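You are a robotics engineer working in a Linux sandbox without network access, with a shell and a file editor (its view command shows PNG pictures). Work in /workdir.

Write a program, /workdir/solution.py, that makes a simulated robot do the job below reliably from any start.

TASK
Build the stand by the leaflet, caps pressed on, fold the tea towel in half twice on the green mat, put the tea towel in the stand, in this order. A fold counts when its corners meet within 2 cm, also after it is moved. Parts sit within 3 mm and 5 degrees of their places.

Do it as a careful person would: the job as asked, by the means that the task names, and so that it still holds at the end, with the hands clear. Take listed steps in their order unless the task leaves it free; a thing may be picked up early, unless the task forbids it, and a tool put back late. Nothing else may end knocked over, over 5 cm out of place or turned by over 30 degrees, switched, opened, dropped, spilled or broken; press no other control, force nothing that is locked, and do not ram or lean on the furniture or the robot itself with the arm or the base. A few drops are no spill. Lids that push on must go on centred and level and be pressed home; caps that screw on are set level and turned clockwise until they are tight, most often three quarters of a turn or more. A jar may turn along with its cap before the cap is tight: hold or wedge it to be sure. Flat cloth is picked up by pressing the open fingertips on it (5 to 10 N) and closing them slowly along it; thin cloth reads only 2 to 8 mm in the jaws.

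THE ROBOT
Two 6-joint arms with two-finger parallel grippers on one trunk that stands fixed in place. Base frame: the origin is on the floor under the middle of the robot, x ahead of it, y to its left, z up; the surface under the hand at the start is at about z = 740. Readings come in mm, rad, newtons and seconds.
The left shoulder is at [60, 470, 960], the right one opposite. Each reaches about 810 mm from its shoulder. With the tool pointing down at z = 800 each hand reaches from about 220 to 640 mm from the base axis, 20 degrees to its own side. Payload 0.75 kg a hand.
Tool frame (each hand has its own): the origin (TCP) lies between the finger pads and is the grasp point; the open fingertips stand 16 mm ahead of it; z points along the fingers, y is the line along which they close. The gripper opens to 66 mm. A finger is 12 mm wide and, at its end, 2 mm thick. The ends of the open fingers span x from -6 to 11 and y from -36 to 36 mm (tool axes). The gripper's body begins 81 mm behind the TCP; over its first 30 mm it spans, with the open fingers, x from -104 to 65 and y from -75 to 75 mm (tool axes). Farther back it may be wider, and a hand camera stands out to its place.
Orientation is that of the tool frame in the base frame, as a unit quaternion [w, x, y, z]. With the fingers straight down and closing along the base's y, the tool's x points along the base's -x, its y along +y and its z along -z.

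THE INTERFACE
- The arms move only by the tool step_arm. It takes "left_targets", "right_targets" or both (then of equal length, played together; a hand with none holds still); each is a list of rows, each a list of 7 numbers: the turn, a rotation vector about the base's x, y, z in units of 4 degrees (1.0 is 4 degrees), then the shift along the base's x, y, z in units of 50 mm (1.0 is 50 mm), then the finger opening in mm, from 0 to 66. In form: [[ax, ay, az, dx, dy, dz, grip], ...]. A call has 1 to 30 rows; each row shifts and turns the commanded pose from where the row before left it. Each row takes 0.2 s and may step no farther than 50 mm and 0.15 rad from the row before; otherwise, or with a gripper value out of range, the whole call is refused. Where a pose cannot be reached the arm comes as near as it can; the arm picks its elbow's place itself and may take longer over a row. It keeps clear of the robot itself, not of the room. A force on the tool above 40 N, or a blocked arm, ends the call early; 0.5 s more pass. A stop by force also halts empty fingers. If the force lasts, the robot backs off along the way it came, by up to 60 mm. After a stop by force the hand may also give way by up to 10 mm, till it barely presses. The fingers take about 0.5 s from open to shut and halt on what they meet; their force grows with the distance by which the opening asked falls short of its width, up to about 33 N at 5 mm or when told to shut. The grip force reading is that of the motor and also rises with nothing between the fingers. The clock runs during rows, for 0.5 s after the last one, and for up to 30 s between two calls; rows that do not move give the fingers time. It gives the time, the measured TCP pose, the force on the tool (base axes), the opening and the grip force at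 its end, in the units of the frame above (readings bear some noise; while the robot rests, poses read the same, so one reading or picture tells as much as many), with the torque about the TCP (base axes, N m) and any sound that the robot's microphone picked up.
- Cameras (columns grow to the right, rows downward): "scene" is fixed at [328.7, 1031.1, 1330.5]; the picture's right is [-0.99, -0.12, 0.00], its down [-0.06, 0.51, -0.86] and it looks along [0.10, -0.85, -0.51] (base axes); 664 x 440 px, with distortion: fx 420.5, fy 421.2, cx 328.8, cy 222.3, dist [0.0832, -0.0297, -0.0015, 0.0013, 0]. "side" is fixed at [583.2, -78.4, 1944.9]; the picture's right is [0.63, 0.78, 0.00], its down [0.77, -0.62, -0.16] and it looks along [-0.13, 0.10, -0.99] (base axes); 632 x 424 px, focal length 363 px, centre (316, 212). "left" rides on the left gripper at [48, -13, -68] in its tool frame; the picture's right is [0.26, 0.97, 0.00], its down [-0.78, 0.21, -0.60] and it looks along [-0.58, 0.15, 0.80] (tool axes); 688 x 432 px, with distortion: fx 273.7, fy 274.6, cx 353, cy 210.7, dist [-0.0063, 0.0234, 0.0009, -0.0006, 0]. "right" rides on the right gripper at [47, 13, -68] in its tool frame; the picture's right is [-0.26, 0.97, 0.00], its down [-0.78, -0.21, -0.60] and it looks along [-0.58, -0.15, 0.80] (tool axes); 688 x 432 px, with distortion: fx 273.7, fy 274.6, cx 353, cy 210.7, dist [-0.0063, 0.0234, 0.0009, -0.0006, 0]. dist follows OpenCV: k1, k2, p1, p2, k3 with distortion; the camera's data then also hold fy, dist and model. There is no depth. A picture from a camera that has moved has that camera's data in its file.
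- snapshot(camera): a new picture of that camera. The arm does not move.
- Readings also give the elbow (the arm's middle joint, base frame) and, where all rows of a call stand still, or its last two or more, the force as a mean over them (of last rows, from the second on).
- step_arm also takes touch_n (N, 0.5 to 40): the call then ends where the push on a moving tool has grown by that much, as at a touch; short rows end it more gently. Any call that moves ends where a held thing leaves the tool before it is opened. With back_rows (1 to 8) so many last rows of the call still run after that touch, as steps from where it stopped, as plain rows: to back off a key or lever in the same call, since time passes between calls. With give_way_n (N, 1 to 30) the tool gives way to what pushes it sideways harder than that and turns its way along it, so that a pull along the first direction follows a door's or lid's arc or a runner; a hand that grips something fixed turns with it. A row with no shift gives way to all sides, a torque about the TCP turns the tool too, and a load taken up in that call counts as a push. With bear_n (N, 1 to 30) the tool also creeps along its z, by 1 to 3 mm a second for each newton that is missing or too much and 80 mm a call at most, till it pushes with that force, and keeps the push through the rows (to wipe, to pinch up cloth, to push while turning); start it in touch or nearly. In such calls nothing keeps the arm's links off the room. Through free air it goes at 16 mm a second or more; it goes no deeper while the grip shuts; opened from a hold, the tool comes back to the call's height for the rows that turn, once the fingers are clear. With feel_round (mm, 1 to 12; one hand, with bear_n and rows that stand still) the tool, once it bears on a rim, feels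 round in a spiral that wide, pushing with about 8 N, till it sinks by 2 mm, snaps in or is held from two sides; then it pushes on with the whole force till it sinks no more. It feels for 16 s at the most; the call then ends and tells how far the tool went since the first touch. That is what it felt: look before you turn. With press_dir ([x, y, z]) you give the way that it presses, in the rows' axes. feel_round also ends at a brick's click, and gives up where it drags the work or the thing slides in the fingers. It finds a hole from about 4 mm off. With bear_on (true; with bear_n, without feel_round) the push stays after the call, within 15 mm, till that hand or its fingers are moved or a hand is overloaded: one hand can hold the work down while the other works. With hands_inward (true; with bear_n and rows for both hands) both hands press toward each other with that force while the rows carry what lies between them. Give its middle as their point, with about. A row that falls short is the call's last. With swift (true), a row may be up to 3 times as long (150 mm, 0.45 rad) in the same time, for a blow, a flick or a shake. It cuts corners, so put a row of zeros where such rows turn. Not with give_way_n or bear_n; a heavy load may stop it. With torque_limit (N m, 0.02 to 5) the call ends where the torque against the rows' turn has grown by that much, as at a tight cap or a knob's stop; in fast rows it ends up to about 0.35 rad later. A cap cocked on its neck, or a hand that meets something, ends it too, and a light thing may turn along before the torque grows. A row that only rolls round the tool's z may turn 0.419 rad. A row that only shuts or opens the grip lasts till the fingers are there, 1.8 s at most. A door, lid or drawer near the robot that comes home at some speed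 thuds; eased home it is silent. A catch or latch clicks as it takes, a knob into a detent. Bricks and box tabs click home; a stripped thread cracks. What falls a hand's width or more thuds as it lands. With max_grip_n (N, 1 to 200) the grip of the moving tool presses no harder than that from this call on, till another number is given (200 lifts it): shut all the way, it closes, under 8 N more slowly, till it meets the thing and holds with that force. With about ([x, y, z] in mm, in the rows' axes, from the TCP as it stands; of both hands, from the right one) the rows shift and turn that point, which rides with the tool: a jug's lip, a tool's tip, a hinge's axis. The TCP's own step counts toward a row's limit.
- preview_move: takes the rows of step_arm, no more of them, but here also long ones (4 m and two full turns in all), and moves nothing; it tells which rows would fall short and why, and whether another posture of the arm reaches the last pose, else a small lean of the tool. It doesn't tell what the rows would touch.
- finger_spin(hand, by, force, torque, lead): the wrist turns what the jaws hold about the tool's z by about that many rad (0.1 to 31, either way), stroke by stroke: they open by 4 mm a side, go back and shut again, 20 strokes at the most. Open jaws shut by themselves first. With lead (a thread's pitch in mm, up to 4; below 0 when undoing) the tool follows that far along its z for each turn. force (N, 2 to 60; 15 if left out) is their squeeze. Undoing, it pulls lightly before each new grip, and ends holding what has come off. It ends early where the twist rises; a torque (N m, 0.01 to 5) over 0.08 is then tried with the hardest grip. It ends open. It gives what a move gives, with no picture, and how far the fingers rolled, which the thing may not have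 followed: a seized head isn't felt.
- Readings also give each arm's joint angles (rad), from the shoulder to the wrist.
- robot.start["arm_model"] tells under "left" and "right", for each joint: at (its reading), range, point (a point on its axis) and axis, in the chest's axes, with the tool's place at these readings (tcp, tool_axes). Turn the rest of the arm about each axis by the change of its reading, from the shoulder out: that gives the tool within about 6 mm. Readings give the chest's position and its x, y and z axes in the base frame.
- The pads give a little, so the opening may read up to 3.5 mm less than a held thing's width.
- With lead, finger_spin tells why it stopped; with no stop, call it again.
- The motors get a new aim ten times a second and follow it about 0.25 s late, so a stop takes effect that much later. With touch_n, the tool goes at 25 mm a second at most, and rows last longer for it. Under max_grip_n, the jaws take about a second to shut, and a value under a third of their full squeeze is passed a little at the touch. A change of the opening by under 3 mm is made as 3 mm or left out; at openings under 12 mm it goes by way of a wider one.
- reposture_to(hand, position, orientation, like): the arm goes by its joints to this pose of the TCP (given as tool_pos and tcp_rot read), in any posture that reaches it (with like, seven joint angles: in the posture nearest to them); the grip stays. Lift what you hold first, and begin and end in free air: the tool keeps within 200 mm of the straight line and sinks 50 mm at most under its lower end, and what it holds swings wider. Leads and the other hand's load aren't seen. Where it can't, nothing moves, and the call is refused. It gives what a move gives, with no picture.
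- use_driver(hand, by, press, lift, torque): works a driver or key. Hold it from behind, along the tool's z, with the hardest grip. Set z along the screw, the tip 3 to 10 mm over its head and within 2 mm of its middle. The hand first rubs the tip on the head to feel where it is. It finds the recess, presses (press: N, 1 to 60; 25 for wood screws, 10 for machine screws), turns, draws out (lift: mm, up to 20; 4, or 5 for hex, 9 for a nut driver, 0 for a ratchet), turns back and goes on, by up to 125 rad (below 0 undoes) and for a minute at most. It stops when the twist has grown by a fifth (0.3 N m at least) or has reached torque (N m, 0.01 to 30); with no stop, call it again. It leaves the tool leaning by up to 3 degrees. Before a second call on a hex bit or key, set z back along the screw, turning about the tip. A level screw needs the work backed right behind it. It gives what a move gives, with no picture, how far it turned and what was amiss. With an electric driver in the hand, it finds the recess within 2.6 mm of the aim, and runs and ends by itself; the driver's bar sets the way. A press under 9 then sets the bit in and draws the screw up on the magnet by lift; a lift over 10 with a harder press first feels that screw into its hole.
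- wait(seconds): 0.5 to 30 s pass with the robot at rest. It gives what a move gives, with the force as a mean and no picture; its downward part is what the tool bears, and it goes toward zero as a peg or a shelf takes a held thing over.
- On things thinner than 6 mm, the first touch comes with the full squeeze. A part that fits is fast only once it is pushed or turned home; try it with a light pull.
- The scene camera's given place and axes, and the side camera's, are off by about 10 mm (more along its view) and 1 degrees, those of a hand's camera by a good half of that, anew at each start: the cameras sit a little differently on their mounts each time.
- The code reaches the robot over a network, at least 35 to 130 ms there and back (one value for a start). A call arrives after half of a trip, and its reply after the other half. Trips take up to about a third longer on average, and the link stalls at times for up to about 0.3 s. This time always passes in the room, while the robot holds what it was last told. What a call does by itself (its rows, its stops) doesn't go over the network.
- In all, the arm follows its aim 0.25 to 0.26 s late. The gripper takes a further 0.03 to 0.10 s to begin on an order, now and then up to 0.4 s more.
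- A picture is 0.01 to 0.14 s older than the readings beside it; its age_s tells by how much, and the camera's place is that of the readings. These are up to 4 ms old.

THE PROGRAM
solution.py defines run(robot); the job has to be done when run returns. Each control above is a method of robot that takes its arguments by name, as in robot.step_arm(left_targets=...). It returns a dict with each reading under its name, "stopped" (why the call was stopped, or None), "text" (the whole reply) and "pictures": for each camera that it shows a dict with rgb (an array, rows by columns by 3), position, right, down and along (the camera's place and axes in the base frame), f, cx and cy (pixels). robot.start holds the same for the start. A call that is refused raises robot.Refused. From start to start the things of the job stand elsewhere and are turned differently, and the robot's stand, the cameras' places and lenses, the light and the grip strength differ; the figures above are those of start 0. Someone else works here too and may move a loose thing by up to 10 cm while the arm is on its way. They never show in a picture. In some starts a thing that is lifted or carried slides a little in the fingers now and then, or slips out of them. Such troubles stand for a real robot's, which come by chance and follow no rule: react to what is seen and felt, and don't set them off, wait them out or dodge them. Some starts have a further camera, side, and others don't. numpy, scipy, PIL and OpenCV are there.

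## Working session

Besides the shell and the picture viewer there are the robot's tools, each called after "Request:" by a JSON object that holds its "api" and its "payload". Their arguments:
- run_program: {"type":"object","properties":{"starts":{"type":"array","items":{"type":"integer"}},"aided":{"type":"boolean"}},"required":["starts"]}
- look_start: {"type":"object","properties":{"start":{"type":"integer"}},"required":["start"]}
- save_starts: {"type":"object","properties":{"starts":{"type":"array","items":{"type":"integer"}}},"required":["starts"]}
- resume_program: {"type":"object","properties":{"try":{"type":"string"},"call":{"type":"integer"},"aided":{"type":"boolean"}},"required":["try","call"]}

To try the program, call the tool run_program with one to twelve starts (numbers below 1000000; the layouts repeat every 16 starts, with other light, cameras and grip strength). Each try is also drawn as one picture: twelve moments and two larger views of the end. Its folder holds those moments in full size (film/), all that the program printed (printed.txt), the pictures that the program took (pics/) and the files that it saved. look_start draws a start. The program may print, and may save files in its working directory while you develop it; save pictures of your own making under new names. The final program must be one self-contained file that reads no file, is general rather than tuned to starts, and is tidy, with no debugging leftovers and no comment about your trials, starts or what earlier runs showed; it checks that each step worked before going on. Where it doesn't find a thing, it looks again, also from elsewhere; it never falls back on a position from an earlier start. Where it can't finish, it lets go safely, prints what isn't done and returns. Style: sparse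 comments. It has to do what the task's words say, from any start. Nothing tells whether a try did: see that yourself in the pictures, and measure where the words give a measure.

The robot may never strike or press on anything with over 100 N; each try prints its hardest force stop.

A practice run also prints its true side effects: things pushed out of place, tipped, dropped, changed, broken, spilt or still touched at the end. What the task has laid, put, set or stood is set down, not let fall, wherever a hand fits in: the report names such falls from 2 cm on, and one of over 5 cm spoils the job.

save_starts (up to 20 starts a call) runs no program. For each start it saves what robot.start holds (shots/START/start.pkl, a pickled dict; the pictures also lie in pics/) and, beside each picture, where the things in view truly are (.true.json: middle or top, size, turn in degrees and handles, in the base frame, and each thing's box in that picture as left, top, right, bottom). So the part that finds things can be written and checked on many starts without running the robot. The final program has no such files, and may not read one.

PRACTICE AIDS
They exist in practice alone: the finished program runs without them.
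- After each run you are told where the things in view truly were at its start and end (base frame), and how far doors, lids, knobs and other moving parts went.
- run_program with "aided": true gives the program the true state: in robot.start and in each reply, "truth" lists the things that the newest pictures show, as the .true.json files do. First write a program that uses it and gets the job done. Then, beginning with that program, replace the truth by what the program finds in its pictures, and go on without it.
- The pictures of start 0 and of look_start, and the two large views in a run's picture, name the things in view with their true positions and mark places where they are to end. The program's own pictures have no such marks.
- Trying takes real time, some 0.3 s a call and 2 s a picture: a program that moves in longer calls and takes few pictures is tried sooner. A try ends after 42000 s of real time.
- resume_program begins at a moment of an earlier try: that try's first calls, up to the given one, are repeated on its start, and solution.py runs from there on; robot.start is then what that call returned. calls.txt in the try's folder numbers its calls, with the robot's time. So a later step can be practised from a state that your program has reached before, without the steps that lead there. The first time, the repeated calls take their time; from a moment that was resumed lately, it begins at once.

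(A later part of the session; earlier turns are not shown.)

```bash
cd /workdir && for r in 079_start25 079_start28 079_start22; do echo == $r; awk '/BUILT 8/{f=1} /BUILT 9/{f=0} f' runs/$r/log.txt | grep -E "TAKE|HELD|pivot|PECK|SLID|SEAT|TROUBLE|shot.*(ref|hover)" | sed -E 's/ +/ /g' | cut -c1-90 | tr '\n' '|' | cut -c1-1800; echo; done; cat dev/t41.py dev/t53.py dev/lib.py
```

```text
== 079_start25
TAKE right price board 6.8 [-2.26 1.68 47.88] [-0. 0.]| shot 723 right ref t 1235.4 [ 524.27 -578.49 787.15]|HELD [-2.26 0. 47.88] 0.12 [-0.47 0.02] 0.26856643|TROUBLE 723 a price board does not lie in the hand as it should | add take_to_mount|TAKE right price board 6.8 [-1.7 -1.24 47.13] [-0. 0.]| shot 742 right ref t 1259.7 [ 528.25 -576.32 787.57]|HELD [-1.7 -0.18 47.12] -0.14 [-0.35 -0.01] 0.35633537| pivot 0.33 0.36788106| shot 751 right hover t 1274.7 [ 613.11 -364.1 872.24]| pivot 1.69 0.39065507|SLID|TAKE right price board 6.8 [-1.13 -1.26 47.31] [-0. 0.]| shot 774 right ref t 1310.6 [ 524.93 -579.89 785.98]|HELD [-1.13 -0.21 47.31] -0.26 [-0.2 -0.01] 0.22393066|TROUBLE 774 a price board does not lie in the hand as it should | add take_to_mount|TAKE right price board 6.8 [ 0.42 -0.86 47.27] [-0. 0.]| shot 793 right ref t 1335.0 [ 526.8 -580.03 786.27]|HELD [ 0.42 0.15 47.27] -0.15 [-0.34 0.01] 0.17210418|TROUBLE 793 a price board does not lie in the hand as it should | add take_to_mount|TAKE right price board 6.8 [-1.45 -1.67 46.89] [-0. 0.]| shot 811 right ref t 1358.7 [ 522.93 -579.41 786.3 ]|HELD [-1.45 -0.17 46.89] -0.06 [-0.49 0. ] 0.30145377| pivot 1.83 0.3169119| shot 819 right hover t 1372.2 [ 613.79 -363.47 875.13]| pivot 1.62 0.24168274| pivot -0.17 0.16027544|PECK price board 0 [-7.6 -0.2] -2.0 [ 0.54 -0.44 -0.3 -0.44] [ 0.79 -0.56 1.11 -0.56] [-4.|TAKE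 right price board 6.8 [-1.64 0.82 46.62] [-0. 0.]| shot 844 right ref t 1417.2 [ 521.93 -582.54 785.61]|HELD [-1.64 -0.02 46.62] 0.26 [-0.21 0.02] 0.31934968| pivot -0.2 0.30382988| shot 857 right hover t 1438.4 [ 614.05 -363.25 873.81]| pivot -1.38 0.1737575|SLID|TAKE right price board 6.8 [-1.86 -1.94 46. ] [-0. 0.]| shot 880 right ref t 1474.5 [ 526.08 -580.88 786.08]|HELD [-1.86 -0.02 46. ] -0.22 [

== 079_start28
TAKE right price board 6.9 [-1.81 -0.1 46.93] [-0. 0.]| shot 590 right ref t 1039.0 [ 498.46 -653.3 785.85]|HELD [-1.81 0.27 46.94] 0.21 [-0.46 0.05] 0.7774407| pivot -0.28 0.7943599| shot 597 right hover t 1050.8 [ 596.06 -445.27 871.98]| pivot -2.0 0.7592587|SLID|TAKE right price board 6.9 [-2.25 -0.17 45.75] [-0. 0.]| shot 618 right ref t 1084.8 [ 496.75 -653.65 784.84]|HELD [-2.25 0.16 45.74] 0.42 [-0.32 -0.05] 0.7018645| pivot -0.2 0.6970335| shot 626 right hover t 1098.1 [ 594.43 -445.91 868.16]| pivot -1.33 0.73691213|SLID|TAKE right price board 6.9 [-1.34 0.36 47.17] [-0. 0.]| shot 646 right ref t 1131.3 [ 497.53 -654.58 786.19]|HELD [-1.34 0.11 47.16] 0.42 [-0.24 -0.03] 0.6124907| pivot -0.27 0.62218875| shot 653 right hover t 1142.5 [ 594.27 -444.71 873.21]| pivot -1.26 0.70371175|SLID|TAKE right price board 6.9 [-1.61 -2.17 46. ] [-0. 0.]| shot 673 right ref t 1176.0 [ 496.96 -652.38 784.74]|HELD [-1.61 0.34 46. ] 0.62 [-0.39 0.04] 0.6461819| pivot -0.23 0.67327195| shot 679 right hover t 1186.2 [ 595.96 -444.7 871.13]| pivot -0.46 0.7705404| pivot 1.31 0.68491876|PECK price board 0 [ -4.92 -10.21] 1.54 [ 0.56 -0.24 0.65 -0.24] [-1.29 0.68 0.03 0.67] [-|SEAT [-0.25 -0.22] [ 1.3 -0.1 3.2] [ 0.33 -0.72 -0.23]|

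== 079_start22
TAKE right price board 7.0 [-3.18 -1.52 46.31] [-0. 0.]| shot 497 right ref t 902.1 [ 465.07 -516.05 784.85]|HELD [-3.18 0.35 46.32] 0.15 [-0.48 0. ] 0.7657433| pivot -0.04 0.7650544| shot 505 right hover t 915.2 [ 552.65 -301.86 870.57]| pivot -0.11 0.6968145| pivot 0.64 0.63643783|PECK price board 0 [-5.53 -8.29] 0.67 [ 0.86 -0.02 0.87 -0.02] [-1.01 -0.64 0.11 -0.64] [-|SEAT [-0.3 -0.29] [0.6 0.8 3.2] [-0.54 -0.41 -0.3 ]|

from lib import *
S=shots(sys.argv[1]); a,b=int(sys.argv[2]),int(sys.argv[3])
Q=[s for s in S if a<=s.n<=b and (len(sys.argv)<5 or s.tag in sys.argv[4].split(','))]
print([(s.tag,s.n) for s in Q])
grid([s.rgb for s in Q[:9]],labels=[s.tag+str(s.n) for s in Q],cols=3 if len(Q)>4 else 2,scale=0.7 if len(Q)>4 else 1)
from lib import *
# last hand shot with each tag: tags RUN...   (env BOX=x0,y0,x1,y1 COLS)
import os
tags=sys.argv[1].split(','); ims=[];lab=[]
x0,y0,x1,y1=eval(os.environ.get('BOX','170,0,545,200')); k=375/(x1-x0)
for r in sys.argv[2:]:
    S=shots(r,tint=False)
    for t in tags:
        Q=[s for s in S if s.tag==t]
        for s in (Q if os.environ.get('ALL') else Q[-1:]):
            ims.append(cv2.resize(s.rgb[y0:y1,x0:x1],None,fx=k,fy=k,interpolation=cv2.INTER_CUBIC)); lab.append(r[4:].replace('start','')+' '+t)
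grid(ims,cols=int(os.environ.get('COLS',4)),labels=lab)
import sys,glob,types,pickle,numpy as np,cv2
sol=types.ModuleType('sol'); sys.modules['sol']=sol
exec(compile(''.join(open(f).read() for f in sorted(glob.glob('/workdir/src/*.py'))),'/workdir/dev/_all.py','exec'),sol.__dict__)
open('/workdir/dev/_all.py','w').write(''.join(open(f).read() for f in sorted(glob.glob('/workdir/src/*.py'))))
from sol import *
np.set_printoptions(precision=2,suppress=True,linewidth=200)
def start(s): return pickle.load(open(f'/workdir/shots/{s%16}/start.pkl','rb'))
def rundir(r): return glob.glob(f'/workdir/runs/{r}')[0] if '/' not in r else r
def records(r,kind=None):
    out=[]
    with open(rundir(r)+'/log.pkl','rb') as f:
        while True:
            try: e=pickle.load(f)
            except Exception: break
            if kind is None or e[0]==kind:
                un=lambda x: x if x.ndim==3 else cv2.imdecode(x,1)[...,::-1].copy()
                if e[0]=='shot': e[4]['rgb']=un(e[4]['rgb'])
                if e[0]=='peek': e=e[:3]+(un(e[3]),)
                out.append(e)
    return out
_S0=None
_T={}
def tints(r):
    if r not in _T:
        S=shots(r,'cal',False); _T[r]={}
        for h in ('left','right'):
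            Q=[s for s in S if s.arm.name==h]
            if Q:
                for s in Q: s.arm=Q[0].arm
                balance(Q[0].arm,Q,np.array([430,0,741.])); _T[r][h]=Q[0].arm.tint
    return _T[r]
PAL=np.array([[0,0,0],[70,70,70],[255,0,0],[0,200,220],[0,130,0],[220,160,60],[255,255,255]],np.uint8)
def shots(r,tag=None,tint=True):
    global _S0
    _S0=_S0 or start(0); out=[]
    E=records(r,'shot'); last={e[3]:e[5] for e in E}
    for _,n,t,h,pic,err,mount,op,truth in E:
        if not err.any(): err=last[h]
        if tag is not None and not t.startswith(tag): continue
        a=Arm(h,_S0); a.errors=err; a.mount=mount; a.opening=op
        a.tint=[e for e in E if e[3]==h][-1][4]['tint'] if 'tint' in pic else tints(r).get(h,a.tint) if tint else a.tint
        s=Shot(pic,a); s.tag=t; s.n=n; s.truth=truth; out.append(s)
    return out
def grid(ims,fn='/workdir/view/a.png',cols=2,scale=1,labels=None):
    ims=[np.ascontiguousarray(i if i.ndim==3 else np.dstack([i]*3)) for i in ims]
    if scale!=1: ims=[cv2.resize(i,None,fx=scale,fy=scale,interpolation=cv2.INTER_AREA if scale<1 else cv2.INTER_CUBIC) for i in ims]
    H=max(i.shape[0] for i in ims);W=max(i.shape[1] for i in ims)
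    out=np.zeros((H*((len(ims)+cols-1)//cols),W*min(cols,len(ims)),3),np.uint8)
    for k,i in enumerate(ims):
        y,x=k//cols*H,k%cols*W; out[y:y+i.shape[0],x:x+i.shape[1]]=i
        if labels: cv2.putText(out,str(labels[k]),(x+3,y+14),0,0.5,(255,255,0),1)
    cv2.imwrite(fn,out[:,:,::-1])
def dots(im,uv,c=(0,255,0),r=1):
    for u in np.reshape(uv,(-1,2)):
        if np.abs(u).max()<3000: cv2.circle(im,(int(round(u[0]*16)),int(round(u[1]*16))),int(r*16),c,-1,cv2.LINE_AA,4)
def truth_things(s):
    import json
    seen={}
    for f in glob.glob(f'/workdir/shots/{s%16}/pics/*.true.json'):
        for t in json.load(open(f))['things']: seen[(t['name'],tuple(t.get('centre',t.get('top'))))]=t
    return list(seen.values())
def overlay(s,things):
    im=s.rgb.copy()
    for t in things:
        if 'centre' not in t or 'yaw' not in t: continue
        T=frame(t['centre'],rz(rad(t['yaw'])))
        if 'slat' in t['name'] and 'board' not in t['name']:
            L=t['size'][0]/2; dots(im,s.project(apply(T,[[a*L,b*9,5.5] for a in(-1,1) for b in (-1,1)]+[[L-10,0,5.5],[10-L,0,5.5]])),(255,0,255))
        if t['name']=='stand':
            dots(im,s.project(apply(T,[[a*113,b*143,-27.5] for a in(-1,1) for b in (-1,1)]+[[a*100,b*130,z] for a in(-1,1) for b in (-1,1) for z in (-27.5,39.5)])),(0,0,255))
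        if t['name']=='dowel cap': dots(im,s.project(apply(T,[[0,0,9.5]])),(0,255,0))
    return im
def peeks(r,cam='scene',box=None): 
    E=[e for e in records(r,'peek') if e[2]==cam]
    return [e[3] if box is None else e[3][box[1]:box[3],box[0]:box[2]] for e in E],[e[1] for e in E]
def draw_fit(im,shape,pose,s):
    c,m,p=edge_profiles(shape,pose,s,4)
    if not len(c): return im
    o,w=edge_offsets(c,0.8); good=(np.abs(o)<1)&(w>0.4); k=im.shape[1]/s.rgb.shape[1]
    uv=(s.project(apply(pose,p))+0.5)*k-0.5
    dots(im,uv[good],(0,255,0),0.8); dots(im,uv[~good],(255,0,255),0.8); return im
def xyy(p): return np.r_[p[:3,3],deg(bearing(p[:3,0]))]
```

```bash
cd /workdir/dev && cat > t54.py <<'EOF'
from lib import *
ims=[];lab=[]
for r,ns in (('079_start25',(742,751)),('079_start28',(590,597))):
    for s in shots(r):
        if s.n in ns:
            im=(255*(s.rgb/255.)**0.6).astype(np.uint8)
            ims.append(im); lab.append(f'{r} {s.tag}')
grid(ims,labels=lab)
EOF
python3 t54.py; cat ../src/d_fit.py
```

```text
# ---------------------------------------------------------------- fitting shapes to edges

class Shape:
    """Blocks (low, high), upright rods (x, y, foot, top, radius) and level rings (x, y, z, radius).

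    Screens are blocks that only hide.
    """

    def __init__(self, blocks=(), rods=(), rings=(), screens=()):
        self.blocks, self.screens = np.reshape(blocks, (-1, 2, 3)), np.reshape(screens, (-1, 2, 3))
        self.rods, self.rings = rods, rings
        self.corners = [list(itertools.product(np.linspace(low[0], high[0], 15), *zip(low[1:], high[1:])))
                        for low, high in self.blocks]

    def edges(self, eye):
        """Points on the edges that eye sees, with their directions and the points of close parallel edges."""
        found = []

        def add(points, ways, owner=None, beside=None):
            others = [block for k, block in enumerate(self.blocks) if k != owner] + list(self.screens)
            free = ~hidden(points, eye, others)
            beside = points + 1e3 if beside is None else beside
            found.append(np.stack(np.broadcast_arrays(points, ways, beside), 1)[free])

        for k, (low, high) in enumerate(self.blocks):
            for along, side in itertools.product((0, 1), (0, 1)):
                across, steps = 1 - along, np.arange(low[along] + 2.5, high[along] - 2, 4.0)
                top = np.tile([low, high][side], (len(steps), 1)).astype(float)
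                top[:, along], top[:, 2] = steps, high[2]
                faces = (eye[across] - top[0, across]) * (2 * side - 1) > 0
                add(top, np.eye(3)[along], k, top - (high - low) * UP if faces else None)
        for x, y, foot, top, radius in self.rods:
            away = bearing(np.array([x, y]) - eye[:2])
            spread = np.arccos(min(radius / max(norm(eye[:2] - [x, y]), 1e-6), 1))
            if spread > 1:
                for side in (-1, 1):
                    heights = np.arange(foot + 3, top - 1, 2.5)[:, None]
                    add([x, y, 0] + radius * toward(away + side * (np.pi - spread)) + heights * UP, UP)
            turns = away + (np.pi - spread) * np.linspace(-1, 1, 12)
            add(*ring(x, y, top - 1, radius, turns))
        for x, y, z, radius in self.rings:
            add(*ring(x, y, z, radius, np.linspace(0, 2 * np.pi, int(4 * radius), endpoint=False)), 0)
        return np.concatenate(found).transpose(1, 0, 2)


def ring(x, y, z, radius, turns):
    out = np.array([toward(turn) for turn in turns])
    return [x, y, z] + radius * out, np.cross(UP, out)


def hidden(points, eye, blocks, margin=0.8):
    out = np.zeros(len(points), bool)
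    way = np.where(np.abs(eye - points) < 1e-6, 1e-6, eye - points)
    for low, high in blocks:
        first, second = (low - margin - points) / way, (high + margin - points) / way
        enters, leaves = np.minimum(first, second).max(1), np.maximum(first, second).min(1)
        out |= (enters < leaves) & (leaves > 0)
    return out


def nudge(pose, change):
    """The pose shifted (mm) and turned (degrees) about its own axes."""
    return pose @ frame(change[:3], spin(rad(change[3:])))


def edge_profiles(shape, pose, shot, reach):
    """Contrast across each edge point in view, and how a change of the pose moves the point across."""
    points, ways, beside = shape.edges(apply(inverse(pose), shot.camera[:3, 3]))
    pixels = shot.project(apply(pose, points))
    ways = shot.project(apply(pose, points + 0.1 * ways)) - pixels
    ways /= np.maximum(norm(ways, axis=1, keepdims=True), 1e-9)
    across = ways[:, ::-1] * [-1, 1]
    gap = np.abs(((shot.project(apply(pose, beside)) - pixels) * across).sum(1))
    seen = (lookup(shot.clear, pixels, cv2.INTER_NEAREST) > 0) & ((gap > 2.5) | (gap < 0.4))
    if not seen.any():
        return np.zeros((0, 4 * reach + 1)), np.zeros((0, 6)), points[seen]
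    points, pixels, ways, across = points[seen], pixels[seen], ways[seen], across[seen]
    steps = np.arange(-2 * reach - 1, 2 * reach + 2) / 2
    line = pixels[:, None] + steps[:, None] * across[:, None]
    colours = sum(lookup(shot.smooth, line + along * ways[:, None]) for along in (-0.8, 0.8)) / 2
    contrast = norm(colours[:, 2:] - colours[:, :-2], axis=2) / (colours.mean((1, 2))[:, None] + 40)
    contrast *= lookup(shot.clear, line[:, 1:-1], cv2.INTER_NEAREST)
    moves = [((shot.project(apply(nudge(pose, 0.01 * axis), points)) - pixels) * across).sum(1) / 0.01 for axis in np.eye(6)]
    return contrast, np.transpose(moves), points


def edge_offsets(contrast, width):
    """Pixels to the best edge near each profile's middle, and its weight."""
    steps = (np.arange(contrast.shape[1]) - contrast.shape[1] // 2) / 2
    peak = np.pad((contrast[:, 1:-1] >= contrast[:, :-2]) & (contrast[:, 1:-1] > contrast[:, 2:]), ((0, 0), (1, 1)))
    merit = peak * np.sqrt(contrast) * np.exp(-0.5 * (steps / width) ** 2)
    rows, best = np.arange(len(contrast)), np.clip(merit.argmax(1), 1, len(steps) - 2)
    before, at, after = (contrast[rows, best + k] for k in (-1, 0, 1))
    offsets = steps[best] + 0.25 * (after - before) / np.maximum(2 * at - before - after, 1e-6) * peak[rows, best]
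    return offsets, peak[rows, best] * at ** 2 / (at ** 2 + 0.06 ** 2)


def search(shape, pose, shots, spread, count=6000):
    """The pose within spread (mm and degrees, own axes) whose edges lie best on those of the pictures."""
    trials = np.random.default_rng(0).uniform(-1, 1, (count, 6)) * spread
    contrast, moves, _ = (np.concatenate(part) for part in zip(*(edge_profiles(shape, pose, shot, 24) for shot in shots)))
    if len(contrast) < 10:
        return pose
    merit = np.pad(cv2.GaussianBlur(contrast ** 2 / (contrast ** 2 + 0.08 ** 2), (9, 1), 0), ((0, 0), (1, 1)))
    rows, best = np.arange(0, len(merit), len(merit) // 300 + 1), np.zeros(6)
    for share in (1.0, 0.3):
        changes = best + share * trials
        columns = np.clip((2 * changes @ moves[rows].T).round().astype(int) + merit.shape[1] // 2, 0, merit.shape[1] - 1)
        best = changes[merit[rows, columns].sum(1).argmax()]
    return nudge(pose, best)


def fit(shape, pose, shots, spread):
    """Refines a pose that is right to some pixels; returns it and the share of its edges that the pictures bear out."""
    total, support = np.zeros(6), 0.0
    for width in (2.0, 1.5, 1.0, 0.8):
        contrast, moves, _ = (np.concatenate(part) for part in zip(*(edge_profiles(shape, pose, shot, 4) for shot in shots)))
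        if len(contrast) < 10:
            return pose, 0.0
        offsets, weights = edge_offsets(contrast, width)
        moves, change = moves * spread, np.zeros(6)
        for _ in range(4):
            trust = weights / (1 + (2 * (offsets - moves @ change) / width) ** 2)
            change = np.linalg.solve((moves.T * trust) @ moves + np.eye(6), (moves.T * trust) @ offsets - total)
        pose, total = nudge(pose, change * spread), total + change
        support = np.mean(weights * (np.abs(offsets - moves @ change) < 1))
    return pose, support
```

View /workdir/view/a.png

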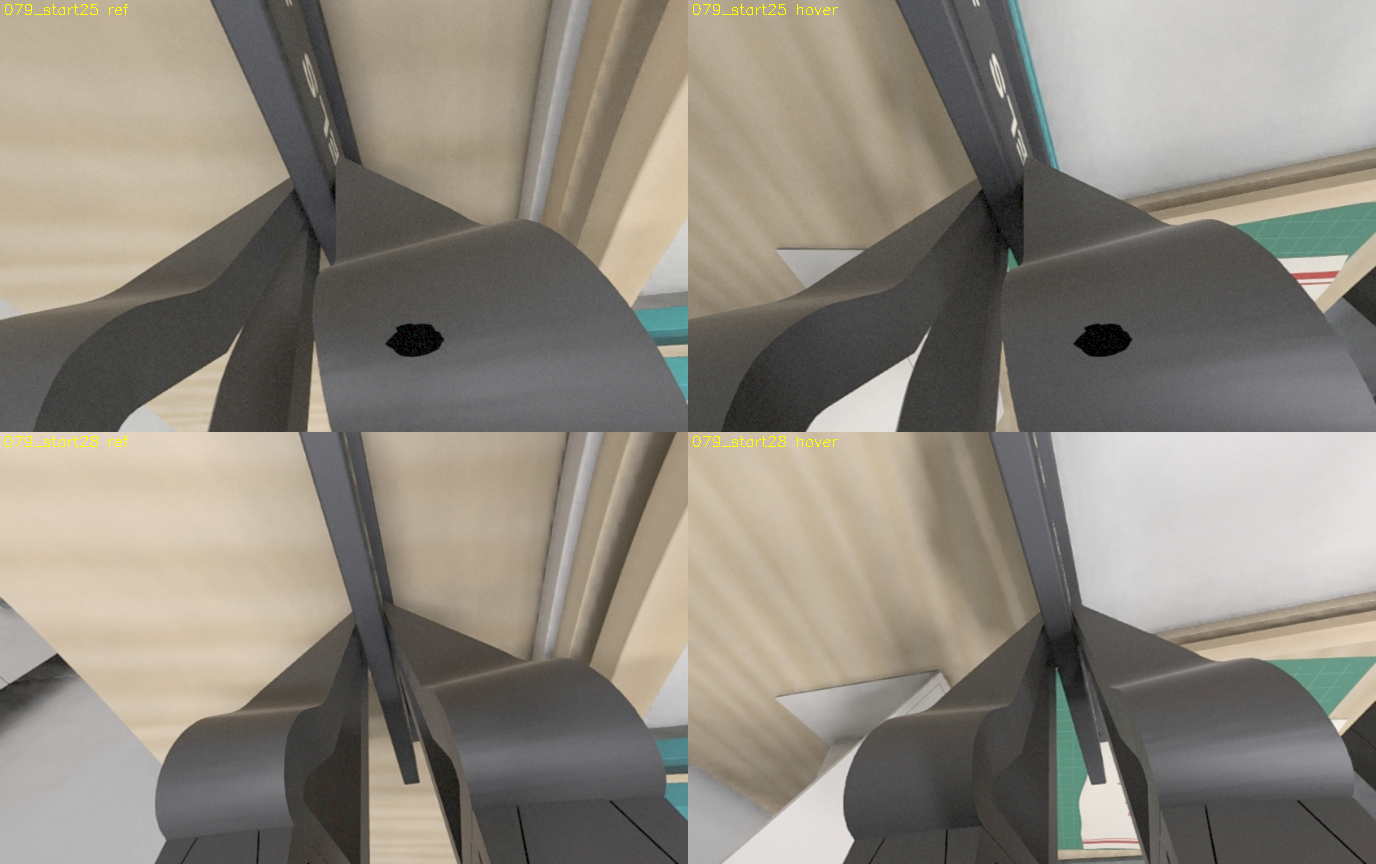

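```bash
cd /workdir/dev && python3 - <<'EOF'
from lib import *
import os
for d in sorted(glob.glob('/workdir/shots/*'), key=lambda d:int(os.path.basename(d))):
    s=pickle.load(open(d+'/start.pkl','rb'))
    a=Arm('right',s); p=s['pictures']['right']
    print(os.path.basename(d), a.mount[:3,3].round(), a.mount[:3,2], p['f'], p['rgb'].shape[:2], end=' | ')
print()
seen={}
for d in sorted(glob.glob('/workdir/runs/*_start*')):
    n=int(d.split('start')[1].split('_')[0])
    if n<16 or n in seen or not os.path.exists(d+'/log.pkl'): continue
    with open(d+'/log.pkl','rb') as f:
        while True:
            try: e=pickle.load(f)
            except Exception: break
            if e[0]=='shot' and e[3]=='right':
                seen[n]=1; print(n, e[6][:3,3].round(), e[6][:3,2], e[4]['f'], e[4]['cx'], e[4]['cy']); break
EOF
```

```text
0 [ 47.  13. -68.] [-0.58 -0.15  0.8 ] 273.7 (432, 688) | 1 [ 47.  13. -68.] [-0.58 -0.15  0.8 ] 273.7 (432, 688) | 2 [ 47.  13. -68.] [-0.58 -0.15  0.8 ] 273.7 (432, 688) | 3 [ 47.  13. -68.] [-0.58 -0.15  0.8 ] 273.7 (432, 688) | 4 [ 47.  13. -68.] [-0.58 -0.15  0.8 ] 273.7 (432, 688) | 5 [ 47.  13. -68.] [-0.58 -0.15  0.8 ] 273.7 (432, 688) | 6 [ 47.  14. -67.] [-0.58 -0.15  0.8 ] 273.7 (432, 688) | 7 [ 46.  13. -67.] [-0.58 -0.15  0.8 ] 273.7 (432, 688) | 8 [ 47.  14. -68.] [-0.58 -0.15  0.8 ] 273.7 (432, 688) | 9 [ 47.  13. -67.] [-0.58 -0.15  0.8 ] 273.7 (432, 688) | 10 [ 47.  14. -68.] [-0.58 -0.16  0.8 ] 273.7 (432, 688) | 11 [ 47.  13. -68.] [-0.58 -0.15  0.8 ] 273.7 (432, 688) | 12 [ 47.  13. -67.] [-0.58 -0.15  0.8 ] 273.7 (432, 688) | 13 [ 47.  13. -68.] [-0.58 -0.15  0.8 ] 273.7 (432, 688) | 14 [ 48.  13. -67.] [-0.58 -0.15  0.8 ] 273.7 (432, 688) | 15 [ 47.  13. -68.] [-0.58 -0.15  0.8 ] 273.7 (432, 688) | 
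16 [ 47.  13. -68.] [-0.58 -0.15  0.8 ] 273.7 353.0 210.7
32 [ 47.  13. -68.] [-0.58 -0.15  0.8 ] 273.7 353.0 210.7
48 [ 47.  13. -68.] [-0.58 -0.15  0.8 ] 273.7 353.0 210.7
64 [ 47.  13. -68.] [-0.58 -0.15  0.8 ] 273.7 353.0 210.7
80 [ 47.  13. -68.] [-0.58 -0.15  0.8 ] 273.7 353.0 210.7
22 [ 47.  13. -68.] [-0.58 -0.15  0.8 ] 273.7 353.0 210.7
25 [ 47.  14. -68.] [-0.58 -0.15  0.8 ] 273.7 353.0 210.7
27 [ 47.  13. -68.] [-0.58 -0.15  0.8 ] 273.7 353.0 210.7
28 [ 47.  13. -68.] [-0.58 -0.15  0.8 ] 273.7 353.0 210.7
18 [ 47.  13. -68.] [-0.58 -0.15  0.8 ] 273.7 353.0 210.7
29 [ 47.  13. -68.] [-0.58 -0.15  0.8 ] 273.7 353.0 210.7
34 [ 47.  13. -68.] [-0.58 -0.15  0.8 ] 273.7 353.0 210.7
41 [ 47.  13. -68.] [-0.58 -0.15  0.8 ] 273.7 353.0 210.7
45 [ 47.  13. -68.] [-0.58 -0.15  0.8 ] 273.7 353.0 210.7
50 [ 47.  14. -68.] [-0.58 -0.16  0.8 ] 273.7 353.0 210.7
57 [ 47.  14. -68.] [-0.58 -0.15  0.8 ] 273.7 353.0 210.7
61 [ 47.  13. -68.] [-0.58 -0.15  0.8 ] 273.7 353.0 210.7
105 [ 47.  13. -68.] [-0.58 -0.15  0.8 ] 273.7 353.0 210.7
109 [ 47.  13. -68.] [-0.58 -0.15  0.8 ] 273.7 353.0 210.7
114 [ 47.  13. -68.] [-0.58 -0.15  0.8 ] 273.7 353.0 210.7
121 [ 47.  13. -68.] [-0.58 -0.15  0.8 ] 273.7 353.0 210.7
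125 [ 47.  14. -68.] [-0.57 -0.15  0.8 ] 273.7 353.0 210.7
130 [ 47.  13. -68.] [-0.58 -0.15  0.8 ] 273.7 353.0 210.7
137 [ 47.  13. -68.] [-0.58 -0.15  0.8 ] 273.7 353.0 210.7
141 [ 47.  14. -68.] [-0.58 -0.15  0.8 ] 273.7 353.0 210.7
98 [ 47.  13. -68.] [-0.58 -0.15  0.8 ] 273.7 353.0 210.7
```

```bash
cd /workdir/dev && python3 - <<'EOF'
from lib import *
import os
S=[s for s in shots('079_start25') if s.arm.name=='right']
print(S[-1].arm.errors)
Q=[S[0]]+[s for s in S if s.tag=='ref'][0:9:4]
grid([s.rgb for s in Q],labels=[s.tag+str(s.n) for s in Q],scale=0.6,cols=2)
seen={}
for d in sorted(glob.glob('/workdir/runs/*_start*'))[::-1]:
    n=int(d.split('start')[1].split('_')[0])
    if n in seen or not os.path.exists(d+'/log.pkl'): continue
    got={}
    with open(d+'/log.pkl','rb') as f:
        while len(got)<2:
            try: e=pickle.load(f)
            except Exception: break
            if e[0]=='shot' and len(e)>6 and e[5].any(): got[e[3]]=e[5][6:9]
    if len(got)==2: seen[n]=1; print(n, got['left'].round(), got['right'].round(), end=' | ')
EOF
```

```text
[-2.5  -0.46  0.26  4.63  3.15 -2.36 -2.71  5.16  4.03 -0.12 -0.43 -0.11  0.02  0.    0.02 -0.21]
98 [ 7.  1. -3.] [ 4. -7. -9.] | 141 [-1.  2. -0.] [-1.  3.  3.] | 137 [-2. -0.  2.] [ 1. -5. -1.] | 130 [-4. -4. -0.] [-6.  6.  1.] | 125 [ 3.  5. -4.] [-9. -4.  8.] | 121 [ 1.  1. -4.] [1. 0. 3.] | 114 [-8.  2. 12.] [ 6. -2. -1.] | 109 [-8.  0. 16.] [ 1. -1.  1.] | 105 [-4. -1.  2.] [ 4.  0. -2.] | 28 [ -4.   1. -10.] [10. -5. -7.] | 61 [-4. -5. -7.] [-2. -1.  8.] | 57 [ 0. -0.  0.] [ 2. -2. -6.] | 50 [ 5. -0. -3.] [1. 1. 2.] | 45 [-14.   1.   3.] [-1. -0.  7.] | 41 [-1.  5. -6.] [-5.  6. -5.] | 34 [ 8.  6. -1.] [ 2. -1. -7.] | 29 [ 2.  3. -8.] [-1. -3. 10.] | 25 [-7.  6.  1.] [-3.  5.  5.] | 18 [  4.  -3.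 -12.] [-2. -3.  4.] | 7 [ 3. -2. -4.] [  6.   4. -13.] | 2 [-4. -5. -1.] [-0.  5.  5.] | 9 [-2. -1. -6.] [ 0.  3. -7.] | 13 [-2.  2. -4.] [ 3.  3. -3.] | 0 [-5. -2. -4.] [-5. -3.  4.] | 27 [-8. -2.  1.] [ 1. -3. -7.] | 22 [-4.  1.  3.] [-3. -1.  2.] | 12 [ 1. -1.  6.] [-2.  1.  5.] | 5 [-1.  3. -8.] [-8. -0. 11.] | 1 [-4. -1.  2.] [-1. -1.  6.] | 48 [-5. -2. -4.] [-6. -3.  5.] | 32 [-5. -2. -4.] [-6. -3.  5.] | 16 [-5. -2. -4.] [-6. -3.  5.] | 80 [-5. -2. -4.] [-6. -3.  5.] | 64 [-5. -2. -4.] [-6. -3.  5.] | 3 [-10.   1.   2.] [-1. -1. -8.] | 
```

View /workdir/view/a.png

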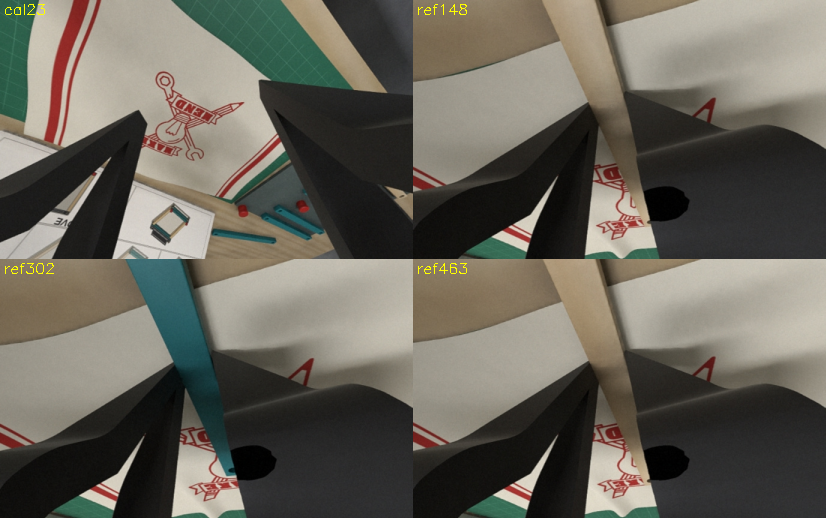

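```bash
cd /workdir/dev && cat > t55.py <<'EOF'
from lib import *
import re,os
def cases():
    if os.path.exists('/tmp/piv.pkl'): return pickle.load(open('/tmp/piv.pkl','rb'))
    out=[]
    for r in ('079_start25','079_start28','079_start22','078_*','077_*'):
      for d in glob.glob('/workdir/runs/'+r):
        try: S={s.n:s for s in shots(d) if s.tag in ('ref','hover','engaged','lifted')}
        except Exception as e: print(d,e); continue
        bar=None;ref=None
        for l in open(d+'/log.txt'):
            if l.startswith('TAKE right'): bar=0 if 'long' in l else 1 if 'short' in l else 2
            m=re.match(r'\s+shot (\d+) right (ref|hover|engaged|lifted)',l)
            if m and int(m[1]) in S:
                s=S[int(m[1])]
                if m[2]=='ref': ref=s
                elif ref: out.append((os.path.basename(d),bar,held,ref,s))
            if l.startswith('HELD'):
                v=[float(x) for x in re.findall(r'-?\d+\.?\d*',l)]
                held=frame(v[:3],rz(rad(v[3]))@np.diag([-1.,1,-1]))
    pickle.dump(out,open('/tmp/piv.pkl','wb')); return out
BARS=[LONG,SHORT,BOARD]
def edge(s,bar,held):
    shape=Shape([bar.shape.blocks[-1]])
    best=[]
    for a in (-6,-3,0,3,6):
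        pose,sup=fit(shape,s.tool@pivoted(held,rad(a)),[s],np.array([0.01,0.3,0.01,0.01,5,0.3]))
        best.append((sup,deg(turn_of(inverse(s.tool)@pose@inverse(held))[1])))
    return max(best)[::-1]
if __name__=='__main__':
  last=None
  for d,b,held,ref,s in cases():
    bar=BARS[b]
    h=deg(pivot_in_hand(s,bar,held)-pivot_in_hand(ref,bar,held)) if b<2 else 0
    e0,e1=edge(ref,bar,held),edge(s,bar,held)
    if d!=last: print('\n'+d); last=d
    print(f'{"LSB"[b]}{s.tag[0]} {h:.1f}/{e1[0]-e0[0]:.1f}',end='; ')
EOF
python3 t55.py
```

```text
      pivot 0.4 0.07
      pivot 0.32 0.12

079_start25
Lh 0.1/-0.5;       pivot -1.2 0.12
      pivot 0.32 0.12
Le -1.5/-2.6;       pivot -1.52 0.09
      pivot 0.32 0.12
Le -1.8/-1.4;       pivot 0.2 0.12
      pivot 0.28 0.15
Lh -0.1/-0.5;       pivot -1.28 0.14
      pivot 0.28 0.15
Le -1.6/-1.2;       pivot -2.36 0.09
      pivot 0.28 0.15
Le -2.6/-1.8;       pivot 0.32 0.15
      pivot -6.32 0.26
Sh 6.6/-0.3;       pivot 0.4 0.13
      pivot 0.4 0.17
Sh 0.0/0.6;       pivot -6.12 0.08
      pivot 0.4 0.17
Se -6.5/0.6;       pivot -0.08 0.17
      pivot -0.2 0.2
Sh 0.1/-0.1;       pivot -0.56 0.16
      pivot -0.2 0.2
Se -0.4/-0.4;       pivot 0.12 0.17
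      pivot -6.28 0.34
Sh 6.4/-0.0;       pivot 0.28 0.14
      pivot 0.52 0.15
Sh -0.2/-0.0;       pivot -0.32 0.14
      pivot 0.52 0.15
Se -0.8/-0.9;       pivot 0.2 0.08
      pivot 0.2 0.14
Lh 0.0/-0.3;       pivot -1.56 0.11
      pivot 0.2 0.14
Le -1.8/-1.8;       pivot -0.88 0.07
      pivot 0.2 0.14
Le -1.1/-1.2;       pivot 0.28 0.12
      pivot 0.4 0.13
Lh -0.1/-1.2;       pivot -1.2 0.12
      pivot 0.4 0.13
Le -1.6/-1.6;       pivot -0.36 0.1
      pivot 0.4 0.11
Lh -0.8/-1.0;       pivot -0.0 0.15
      pivot -0.04 0.21
Lh 0.0/-0.3;       pivot -0.84 0.15
      pivot -0.04 0.21
Le -0.8/-0.9;       pivot -1.04 0.1
      pivot -0.04 0.21
Le -1.0/-1.4;       pivot -0.0 0.14
      pivot 0.12 0.15
Sh -0.1/-0.1;       pivot -0.44 0.13
      pivot 0.12 0.15
Se -0.6/-0.3;       pivot -0.12 0.17
      pivot -6.64 0.27
Sh 6.5/-0.1;       pivot 0.12 0.17
      pivot 0.12 0.17
Sh 0.0/-0.2;       pivot 0.32 0.15
      pivot 0.12 0.17
Se 0.2/-0.2; Bh 0.0/-1.6; Bh 0.0/-0.8; Be 0.0/2.7; Bh 0.0/5.0;       pivot -0.04 0.36
      pivot -0.16 0.43

079_start28
Lh 0.1/-0.1;       pivot -1.24 0.42
      pivot -0.16 0.43
Le -1.1/-2.1;       pivot -2.04 0.2
      pivot -0.16 0.43
Le -1.9/-1.8;       pivot 0.72 0.29
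      pivot 0.16 0.4
Lh 0.6/0.5;       pivot 0.16 0.31
      pivot 0.2 0.4
Lh -0.0/0.7;       pivot -1.64 0.34
      pivot 0.2 0.4
Le -1.8/-1.1;       pivot -1.8 0.23
      pivot 0.2 0.4
Le -2.0/-1.1;       pivot 0.2 0.3
      pivot 0.4 0.27
Sh -0.2/0.2;       pivot -0.32 0.21
      pivot 0.4 0.27
Se -0.7/-0.0;       pivot 0.36 0.3
      pivot 0.48 0.27
Sh -0.1/-0.0;       pivot -0.16 0.29
      pivot 0.48 0.27
Se -0.6/-0.6;       pivot -0.08 0.35
      pivot -0.08 0.39
Lh 0.0/-0.2;       pivot -1.08 0.38
      pivot -0.08 0.39
Le -1.0/-1.8;       pivot -1.48 0.26
      pivot -0.08 0.39
Le -1.4/-1.7;       pivot 0.16 0.34
      pivot 0.28 0.42
Lh -0.1/-0.1;       pivot -2.8 0.34
      pivot 0.28 0.42
Le -3.1/-2.1;       pivot -0.08 0.34
      pivot -0.04 0.43
Lh -0.0/0.0;       pivot -1.12 0.35
      pivot -0.04 0.43
Le -1.1/-0.3;       pivot -1.6 0.12
      pivot -0.04 0.43
Le -1.6/-1.5;       pivot -0.28 0.29
      pivot -0.12 0.27
Sh -0.2/1.4;       pivot -0.88 0.28
      pivot -0.12 0.27
Se -0.8/-0.5;       pivot -0.08 0.29
      pivot 0.08 0.26
Sh -0.2/-0.1;       pivot 2.32 0.27
      pivot 0.08 0.26
Se 2.2/2.5;       pivot -0.04 0.28
      pivot -0.04 0.27
Sh 0.0/0.3;       pivot -0.96 0.31
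      pivot -0.04 0.27
Se -0.9/-0.5; Bh 0.0/-4.6; Bh 0.0/-5.2; Bh 0.0/-4.4; Bh 0.0/-3.5; Be 0.0/-2.8;       pivot -0.12 0.23
      pivot -0.24 0.38

079_start22
Lh 0.1/-0.1;       pivot -1.88 0.22
      pivot -0.24 0.38
Le -1.6/-0.7;       pivot -2.0 0.2
      pivot -0.24 0.38
Le -1.8/0.0;       pivot 0.12 0.21
      pivot 0.2 0.35
Lh -0.1/-0.2;       pivot -0.24 0.24
      pivot 0.2 0.35
Le -0.4/-0.5;       pivot 0.08 0.11
      pivot 0.2 0.35
Le -0.1/0.0;       pivot 0.28 0.29
      pivot 0.44 0.21
Sh -0.2/0.0;       pivot 0.04 0.28
      pivot 0.44 0.21
Se -0.4/-0.0;       pivot -1.04 0.34
      pivot -0.96 0.21
Sh -0.1/0.0;       pivot -1.08 0.32
      pivot -0.96 0.21
Se -0.1/0.0;       pivot 0.24 0.26
      pivot 0.12 0.37
Lh 0.1/2.7;       pivot -0.72 0.26
      pivot 0.12 0.37
Le -0.8/1.1;       pivot -2.24 0.22
      pivot 0.12 0.37
Le -2.4/-0.4;       pivot -0.4 0.22
      pivot -0.44 0.38
Lh 0.0/0.7;       pivot -1.36 0.21
      pivot -0.44 0.38
Le -0.9/-0.2;       pivot -0.68 0.13
      pivot -0.44 0.38
Le -0.2/0.6;       pivot -0.0 0.28
      pivot 0.12 0.21
Sh -0.1/0.2;       pivot -0.2 0.27
      pivot 0.12 0.21
Se -0.3/0.1;       pivot 0.16 0.35
      pivot 0.32 0.21
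Sh -0.2/0.2;       pivot -0.0 0.32
      pivot 0.32 0.21
Se -0.3/0.1; Bh 0.0/-0.7; Be 0.0/-0.0;       pivot -0.08 0.36
      pivot 0.52 0.44

078_start28
Lh -0.6/-0.6;       pivot -0.24 0.4
      pivot -0.12 0.43
Lh -0.1/-0.0;       pivot -1.8 0.25
      pivot -0.12 0.43
Le -1.7/-1.5;       pivot -1.68 0.33
      pivot -0.12 0.43
Ll -1.6/-2.2;       pivot -1.76 0.31
      pivot -0.12 0.43
Lh -1.6/-1.4;       pivot -5.88 0.36
      pivot -0.12 0.43
Le -5.8/-5.6;       pivot -2.92 0.34
      pivot -0.12 0.43
Ll -2.8/-1.3;       pivot -2.92 0.35
      pivot -0.12 0.43
Lh -2.8/-2.7;       pivot -5.36 0.28
      pivot -0.12 0.43
Le -5.2/-5.1;       pivot -4.88 0.34
      pivot -0.12 0.43
Ll -4.8/-4.5;       pivot 0.16 0.34
      pivot 0.32 0.43
Lh -0.2/-1.0;       pivot -5.96 0.44
      pivot 0.32 0.43
Le -6.3/-6.2;       pivot -6.0 0.33
      pivot 0.32 0.43
Ll -6.3/-7.2;       pivot -0.32 0.3
      pivot 0.04 0.44
Lh -0.4/-0.6;       pivot -3.04 0.3
      pivot 0.04 0.44
Le -3.1/-3.3;       pivot -2.88 0.35
      pivot 0.04 0.44
Ll -2.9/-1.1;       pivot -3.16 0.33
      pivot 0.04 0.44
Lh -3.2/-3.5;       pivot -3.88 0.36
      pivot 0.04 0.44
Le -3.9/-4.3;       pivot -4.56 0.3
      pivot 0.04 0.44
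Ll -4.6/-4.8;       pivot -4.76 0.28
      pivot 0.04 0.44
Lh -4.8/-4.6;       pivot -10.0 0.44
      pivot 0.04 0.44
Le -10.0/-9.5;       pivot -10.0 0.42
      pivot 0.04 0.44
Ll -10.0/-10.8;       pivot 0.96 0.33
      pivot 0.36 0.44
Lh 0.6/-0.7;       pivot -0.08 0.36
      pivot 0.04 0.42
Lh -0.1/-0.3;       pivot -3.6 0.32
      pivot 0.04 0.42
Le -3.6/-3.7;       pivot -3.0 0.32
      pivot 0.04 0.42
Ll -3.0/-2.2;       pivot -2.36 0.36
      pivot 0.04 0.42
Lh -2.4/-2.5;       pivot 0.4 0.28
      pivot 0.28 0.43
Lh 0.1/-0.8;       pivot -6.2 0.35
      pivot 0.28 0.43
Le -6.5/-7.3;       pivot -6.84 0.24
      pivot 0.28 0.43
Ll -7.1/-7.8; 
```

```bash
cd /workdir && python3 - <<'EOF'
exec(open('dev/ed.py').read())
between('src/e_find.py', "def pivot_in_hand(", "def find_stand(", '''def pivot_by_edges(shot, bar, held):
    fits = [fit(Shape([bar.block]), shot.tool @ pivoted(held, rad(angle)), [shot], np.array([0.01, 0.3, 0.01, 0.01, 5, 0.3]))
            for angle in (-6, -3, 0, 3, 6)]
    return turn_of(inverse(shot.tool) @ max(fits, key=lambda option: option[1])[0] @ inverse(held))[1]


def pivot_by_hole(shot, bar, held, near):
    angles = near + rad(np.arange(-3.5, 3.5, 0.04))
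    lanes = [[-np.sign(held[0, 0]) * (bar.span / 2 + x), np.sign(held[1, 1]) * y, SLAT_HEIGHT]
             for x in range(-9, 10) for y in (-7, -4, -3, -2, -1, 0, 1)]
    pixels = shot.project([apply(shot.tool @ pivoted(held, angle), lanes) for angle in angles])
    colours = lookup(shot.smooth * shot.arm.tint, pixels).reshape(len(angles), 19, -1, 3)
    hole = colours[:, 6:13].mean(1)
    rim = np.minimum(np.minimum(colours[:, :4].mean(1), colours[:, 15:].mean(1)), hole[:, :1])
    # A finger, which has no colour, may hide a part of the hole.
    depth = (np.maximum(rim - hole, 0)[..., 1] * (np.ptp(rim, axis=2) > 20)).mean(1) / colours[..., 1].max()
    return angles[depth.argmax()] if depth.max() > 0.04 else np.nan


def pivot_in_hand(before, shot, bar, held):
    """How far a held slat has turned between the pads since the picture before, and by how much that may be off."""
    if bar is BOARD:
        return 0.0, np.inf
    rough = pivot_by_edges(shot, bar, held) - pivot_by_edges(before, bar, held)
    fine = pivot_by_hole(shot, bar, held, rough) - pivot_by_hole(before, bar, held, 0)
    say('      pivot', float(deg(rough)), float(deg(fine)))  #dev
    return (rough, rad(1.8)) if np.isnan(fine) else (fine, rad(0.5))


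''')
sub('src/g_build.py',
 ("returns its exact pose in the hand and the pivot that the camera reads for it.", "returns its exact pose in the hand and a picture of it there."),
 ("        if support < 0.3:\n            raise Trouble(f'a {bar.name} does not lie in the hand as it should')\n        return held, pivot_in_hand(shot, bar, held)",
  "        if support < 0.3 and bar is not BOARD:\n            raise Trouble(f'a {bar.name} does not lie in the hand as it should')\n        return held, shot"),
 ("    def mount(self, bar, spot, held, zero):", "    def mount(self, bar, spot, held, before):"),
 ("            return pivot_in_hand(self.shoot(arm, tag), bar, held) - zero", "            return pivot_in_hand(before, self.shoot(arm, tag), bar, held)"),
 ("        bias, angle = self.home_in(arm, raised(aim, 6), within=0.55), pivot('hover')", "        bias, (angle, doubt) = self.home_in(arm, raised(aim, 6), within=0.55), pivot('hover')"),
 ("        if abs(angle) > rad(0.8 if bar is BOARD else 0.5):", "        if abs(angle) > doubt:"),
 ("            angle = pivot('engaged')", "            angle, _ = pivot('engaged')"),
 ("abs(pivot('lifted')) < rad(6)", "abs(pivot('lifted')[0]) < rad(6)"),
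 ("""        seated = heights(0).mean() < spot[2, 3] + 4
        self.let_go(arm)
""", """        seated = heights(0).mean() < spot[2, 3] + 4
        if bar is BOARD and not seated:
            self.misses += 1
            self.move(arm, raised(arm.goal, aim[2, 3] + 35 - arm.goal[2, 3]), speed=60)
            return False
        self.let_go(arm)
"""),
 ("""                held, zero = self.take_to_mount(bar, guess)
                if self.mount(bar, spot, held, zero):""", """                held, before = self.take_to_mount(bar, guess)
                if self.mount(bar, spot, held, before):"""),
)
EOF
cat > dev/e50.py <<'EOF'
def run(robot):
    try:
        job = Job(robot)
        job.work(job.steps())
        say('END', job.calls, job.clock)
    except Exception:
        say(traceback.format_exc())
EOF
cat > dev/e51.py <<'EOF'
VARIANTS = {}
def run(robot):
    try:
        P.update(VARIANTS.get(start_number() // 16, {}))
        job = Job(robot)
        job.prepare(); job.make_room(); peek(job, 'room')
        job.fold_lengthwise(); checkpoint(job, 'fold1')
        job.fold_across(); checkpoint(job, 'fold2')
        job.find_folded()
    except Exception:
        say(traceback.format_exc())
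EOF
cat > dev/e52.py <<'EOF'
def run(robot):
    try:
        job = restored(Job, robot, 100, 834)
        for arm in job.arms: job.aim_at(arm, arm.aim)
        job.folded = job.open_end @ frame([-FOLDED[1], 0, 0], rz(-np.pi / 2))
        job.stow()
    except Exception:
        say(traceback.format_exc())
EOF
python3 dev/build.py dev/devtools.py dev/e52.py; cat dev/lg.sh dev/sm.sh dev/t52.py
```

```text
#!/bin/bash
pat=$1; shift
for r in "$@"; do for d in /workdir/runs/${r}*; do echo "== $(basename $d)"; grep -E "$pat|Error|Trouble|STOP" $d/log.txt | cut -c1-200; done; done
#!/bin/bash
pat=$1; shift
./lg.sh "$pat" "$@" | sed 's/\[\[\([^]]*\)\].*\]\] gaps//' | sed 's/PEEK [0-9]* //; s/  */ /g' | awk '/^==/{printf "\n%s\n",$0;next}{printf "%s | ",$0}'; echo
from lib import *
# all watcher peeks with the given tags: RUN tags [x0,y0,x1,y1] [cols]
E=records(sys.argv[1],'peek'); tags=sys.argv[2].split(',')
x0,y0,x1,y1=eval(sys.argv[3]) if len(sys.argv)>3 else (220,0,490,170)
Q=[e for e in E if e[1] in tags and e[2]!='scene']; k=375/(x1-x0)
ims=[cv2.resize(e[3][y0:y1,x0:x1],None,fx=k,fy=k,interpolation=cv2.INTER_CUBIC) for e in Q]; lab=[e[1] for e in Q]
for s in shots(sys.argv[1],tint=False):
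    if s.tag in tags: ims.append(cv2.resize(s.rgb[:int(340*(y1-y0)/(x1-x0)),180:520],ims[0].shape[1::-1])); lab.append(s.tag)
grid(ims,cols=int(sys.argv[4]) if len(sys.argv)>4 else 4,labels=lab)
```

Request:
{"api": "resume_program", "payload": {"try": "100_start28", "call": 834, "aided": true}}

```text
start 28: the program ran to its end; ended at 1511 s after 47 calls; force stops 0; side effects: none; picture: runs/108_start28/film.png
truly, at the start (base frame, mm): stand middle [481.0, -457.0, 779.0], turned -79.0 degrees; long slat middle [315.0, 302.0, 745.0], turned 96.0 degrees; long slat middle [391.0, 348.0, 754.0], turned -82.0 degrees; long slat middle [434.0, 354.0, 754.0], turned -82.0 degrees; long slat middle [476.0, 360.0, 754.0], turned -82.0 degrees; short slat middle [513.0, 406.0, 754.0], turned -82.0 degrees; short slat middle [555.0, 412.0, 754.0], turned -82.0 degrees; short slat middle [597.0, 418.0, 754.0], turned -82.0 degrees; short slat middle [680.0, 393.0, 751.0], turned -69.0 degrees; price board middle [481.0, -457.0, 778.0], turned -79.0 degrees; dowel cap middle [575.0, 238.0, 758.0], turned -51.0 degrees; dowel cap middle [651.0, 239.0, 758.0], turned 46.0 degrees; tea towel middle [481.0, -37.0, 741.0], its own corners [[408.0, 201.0, 757.0], [288.0, -178.0, 741.0], [550.0, -270.0, 741.0], [668.0, 111.0, 741.0]], 100% lying open; green mat top [485.0, -70.0, 740.0], turned -90.0 degrees; stand top [481.0, -457.0, 752.0], turned -79.0 degrees; slat board middle [497.0, 363.0, 744.0], turned -82.0 degrees
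truly, at the end (base frame, mm): stand middle [481.0, -458.0, 779.0], turned -78.0 degrees; long slat middle [501.0, -556.0, 757.0], turned -168.0 degrees; long slat middle [461.0, -360.0, 757.0], turned 11.0 degrees; long slat middle [501.0, -556.0, 779.0], turned 11.0 degrees; long slat middle [461.0, -360.0, 779.0], turned 11.0 degrees; short slat middle [609.0, -432.0, 768.0], turned 101.0 degrees; short slat middle [354.0, -484.0, 768.0], turned 101.0 degrees; short slat middle [608.0, -432.0, 790.0], turned 101.0 degrees; short slat middle [354.0, -484.0, 790.0], turned 101.0 degrees; price board middle [608.0, -432.0, 822.0], turned -78.0 degrees; dowel cap middle [575.0, 238.0, 758.0], turned -51.0 degrees; dowel cap middle [651.0, 239.0, 758.0], turned 46.0 degrees; tea towel middle [493.0, -445.0, 760.0], its own corners [[394.0, -383.0, 764.0], [420.0, -379.0, 781.0], [402.0, -383.0, 778.0], [413.0, -385.0, 759.0]], 26% lying open; green mat top [485.0, -70.0, 740.0], turned -90.0 degrees; stand top [481.0, -458.0, 752.0], turned -78.0 degrees; slat board middle [497.0, 363.0, 744.0], turned -82.0 degrees
```

```bash
cd /workdir/dev && ./sm.sh "FOLDED|CLOSED|SCOOP|PEEK|STAND" 108; cat > t56.py <<'EOF'
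from lib import *
# per run: watcher peeks (stow, stowed) and the stowed shots
ims=[];lab=[]
for r in sys.argv[1:]:
    E=[e for e in records(r,'peek') if e[1] in ('stowed',) and e[2]!='scene']
    for e in E[-1:]: ims.append(cv2.resize(e[3][0:190,215:500],(375,250),interpolation=cv2.INTER_CUBIC)); lab.append(r[4:])
    for s in [s for s in shots(r,tint=False) if s.tag=='stowed'][-2:]:
        ims.append(s.rgb[0:250,165:540]); lab.append('')
grid(ims,cols=3,labels=lab)
EOF
python3 t56.py 108_start28
```

```text
== 108_start28
STAND [ 466.39 -466.21 750.82] 9.58 0.8208782 moved [-0.18 -0.56 -0.24] [ 0.01 0.04 -0.06] | FOLDED [393. -54. 741.] -4.0 0.85 moved [-1.57 7.2 ] | steered [10,-10,2] [-16,9,-6] second [-19,4,-8] [7,-15,0] worst 21 | CLOSED [ 424.5 -289.97 741. ] 43.21 0.66 moved [-1.93 16.46] |  STOP stopped in row 22 (right hand): the held thing left the tool; the commanded pose is now the measured one [] | SCOOP3 [ 1.7 -1. 0.8 12.4 -2.69 -1.06 -2.6 ] | stow [11,-10,2] [-16,7,-6] second [-20,3,-8] [7,-14,0] worst 22 | stow [19,-1,-5] [-18,-4,-3] second [-27,-5,-18] [10,-2,-20] worst 33 | stowed [19,-2,-5] [-18,-4,-3] second [-26,-4,-17] [11,-2,-19] worst 31 | 
```

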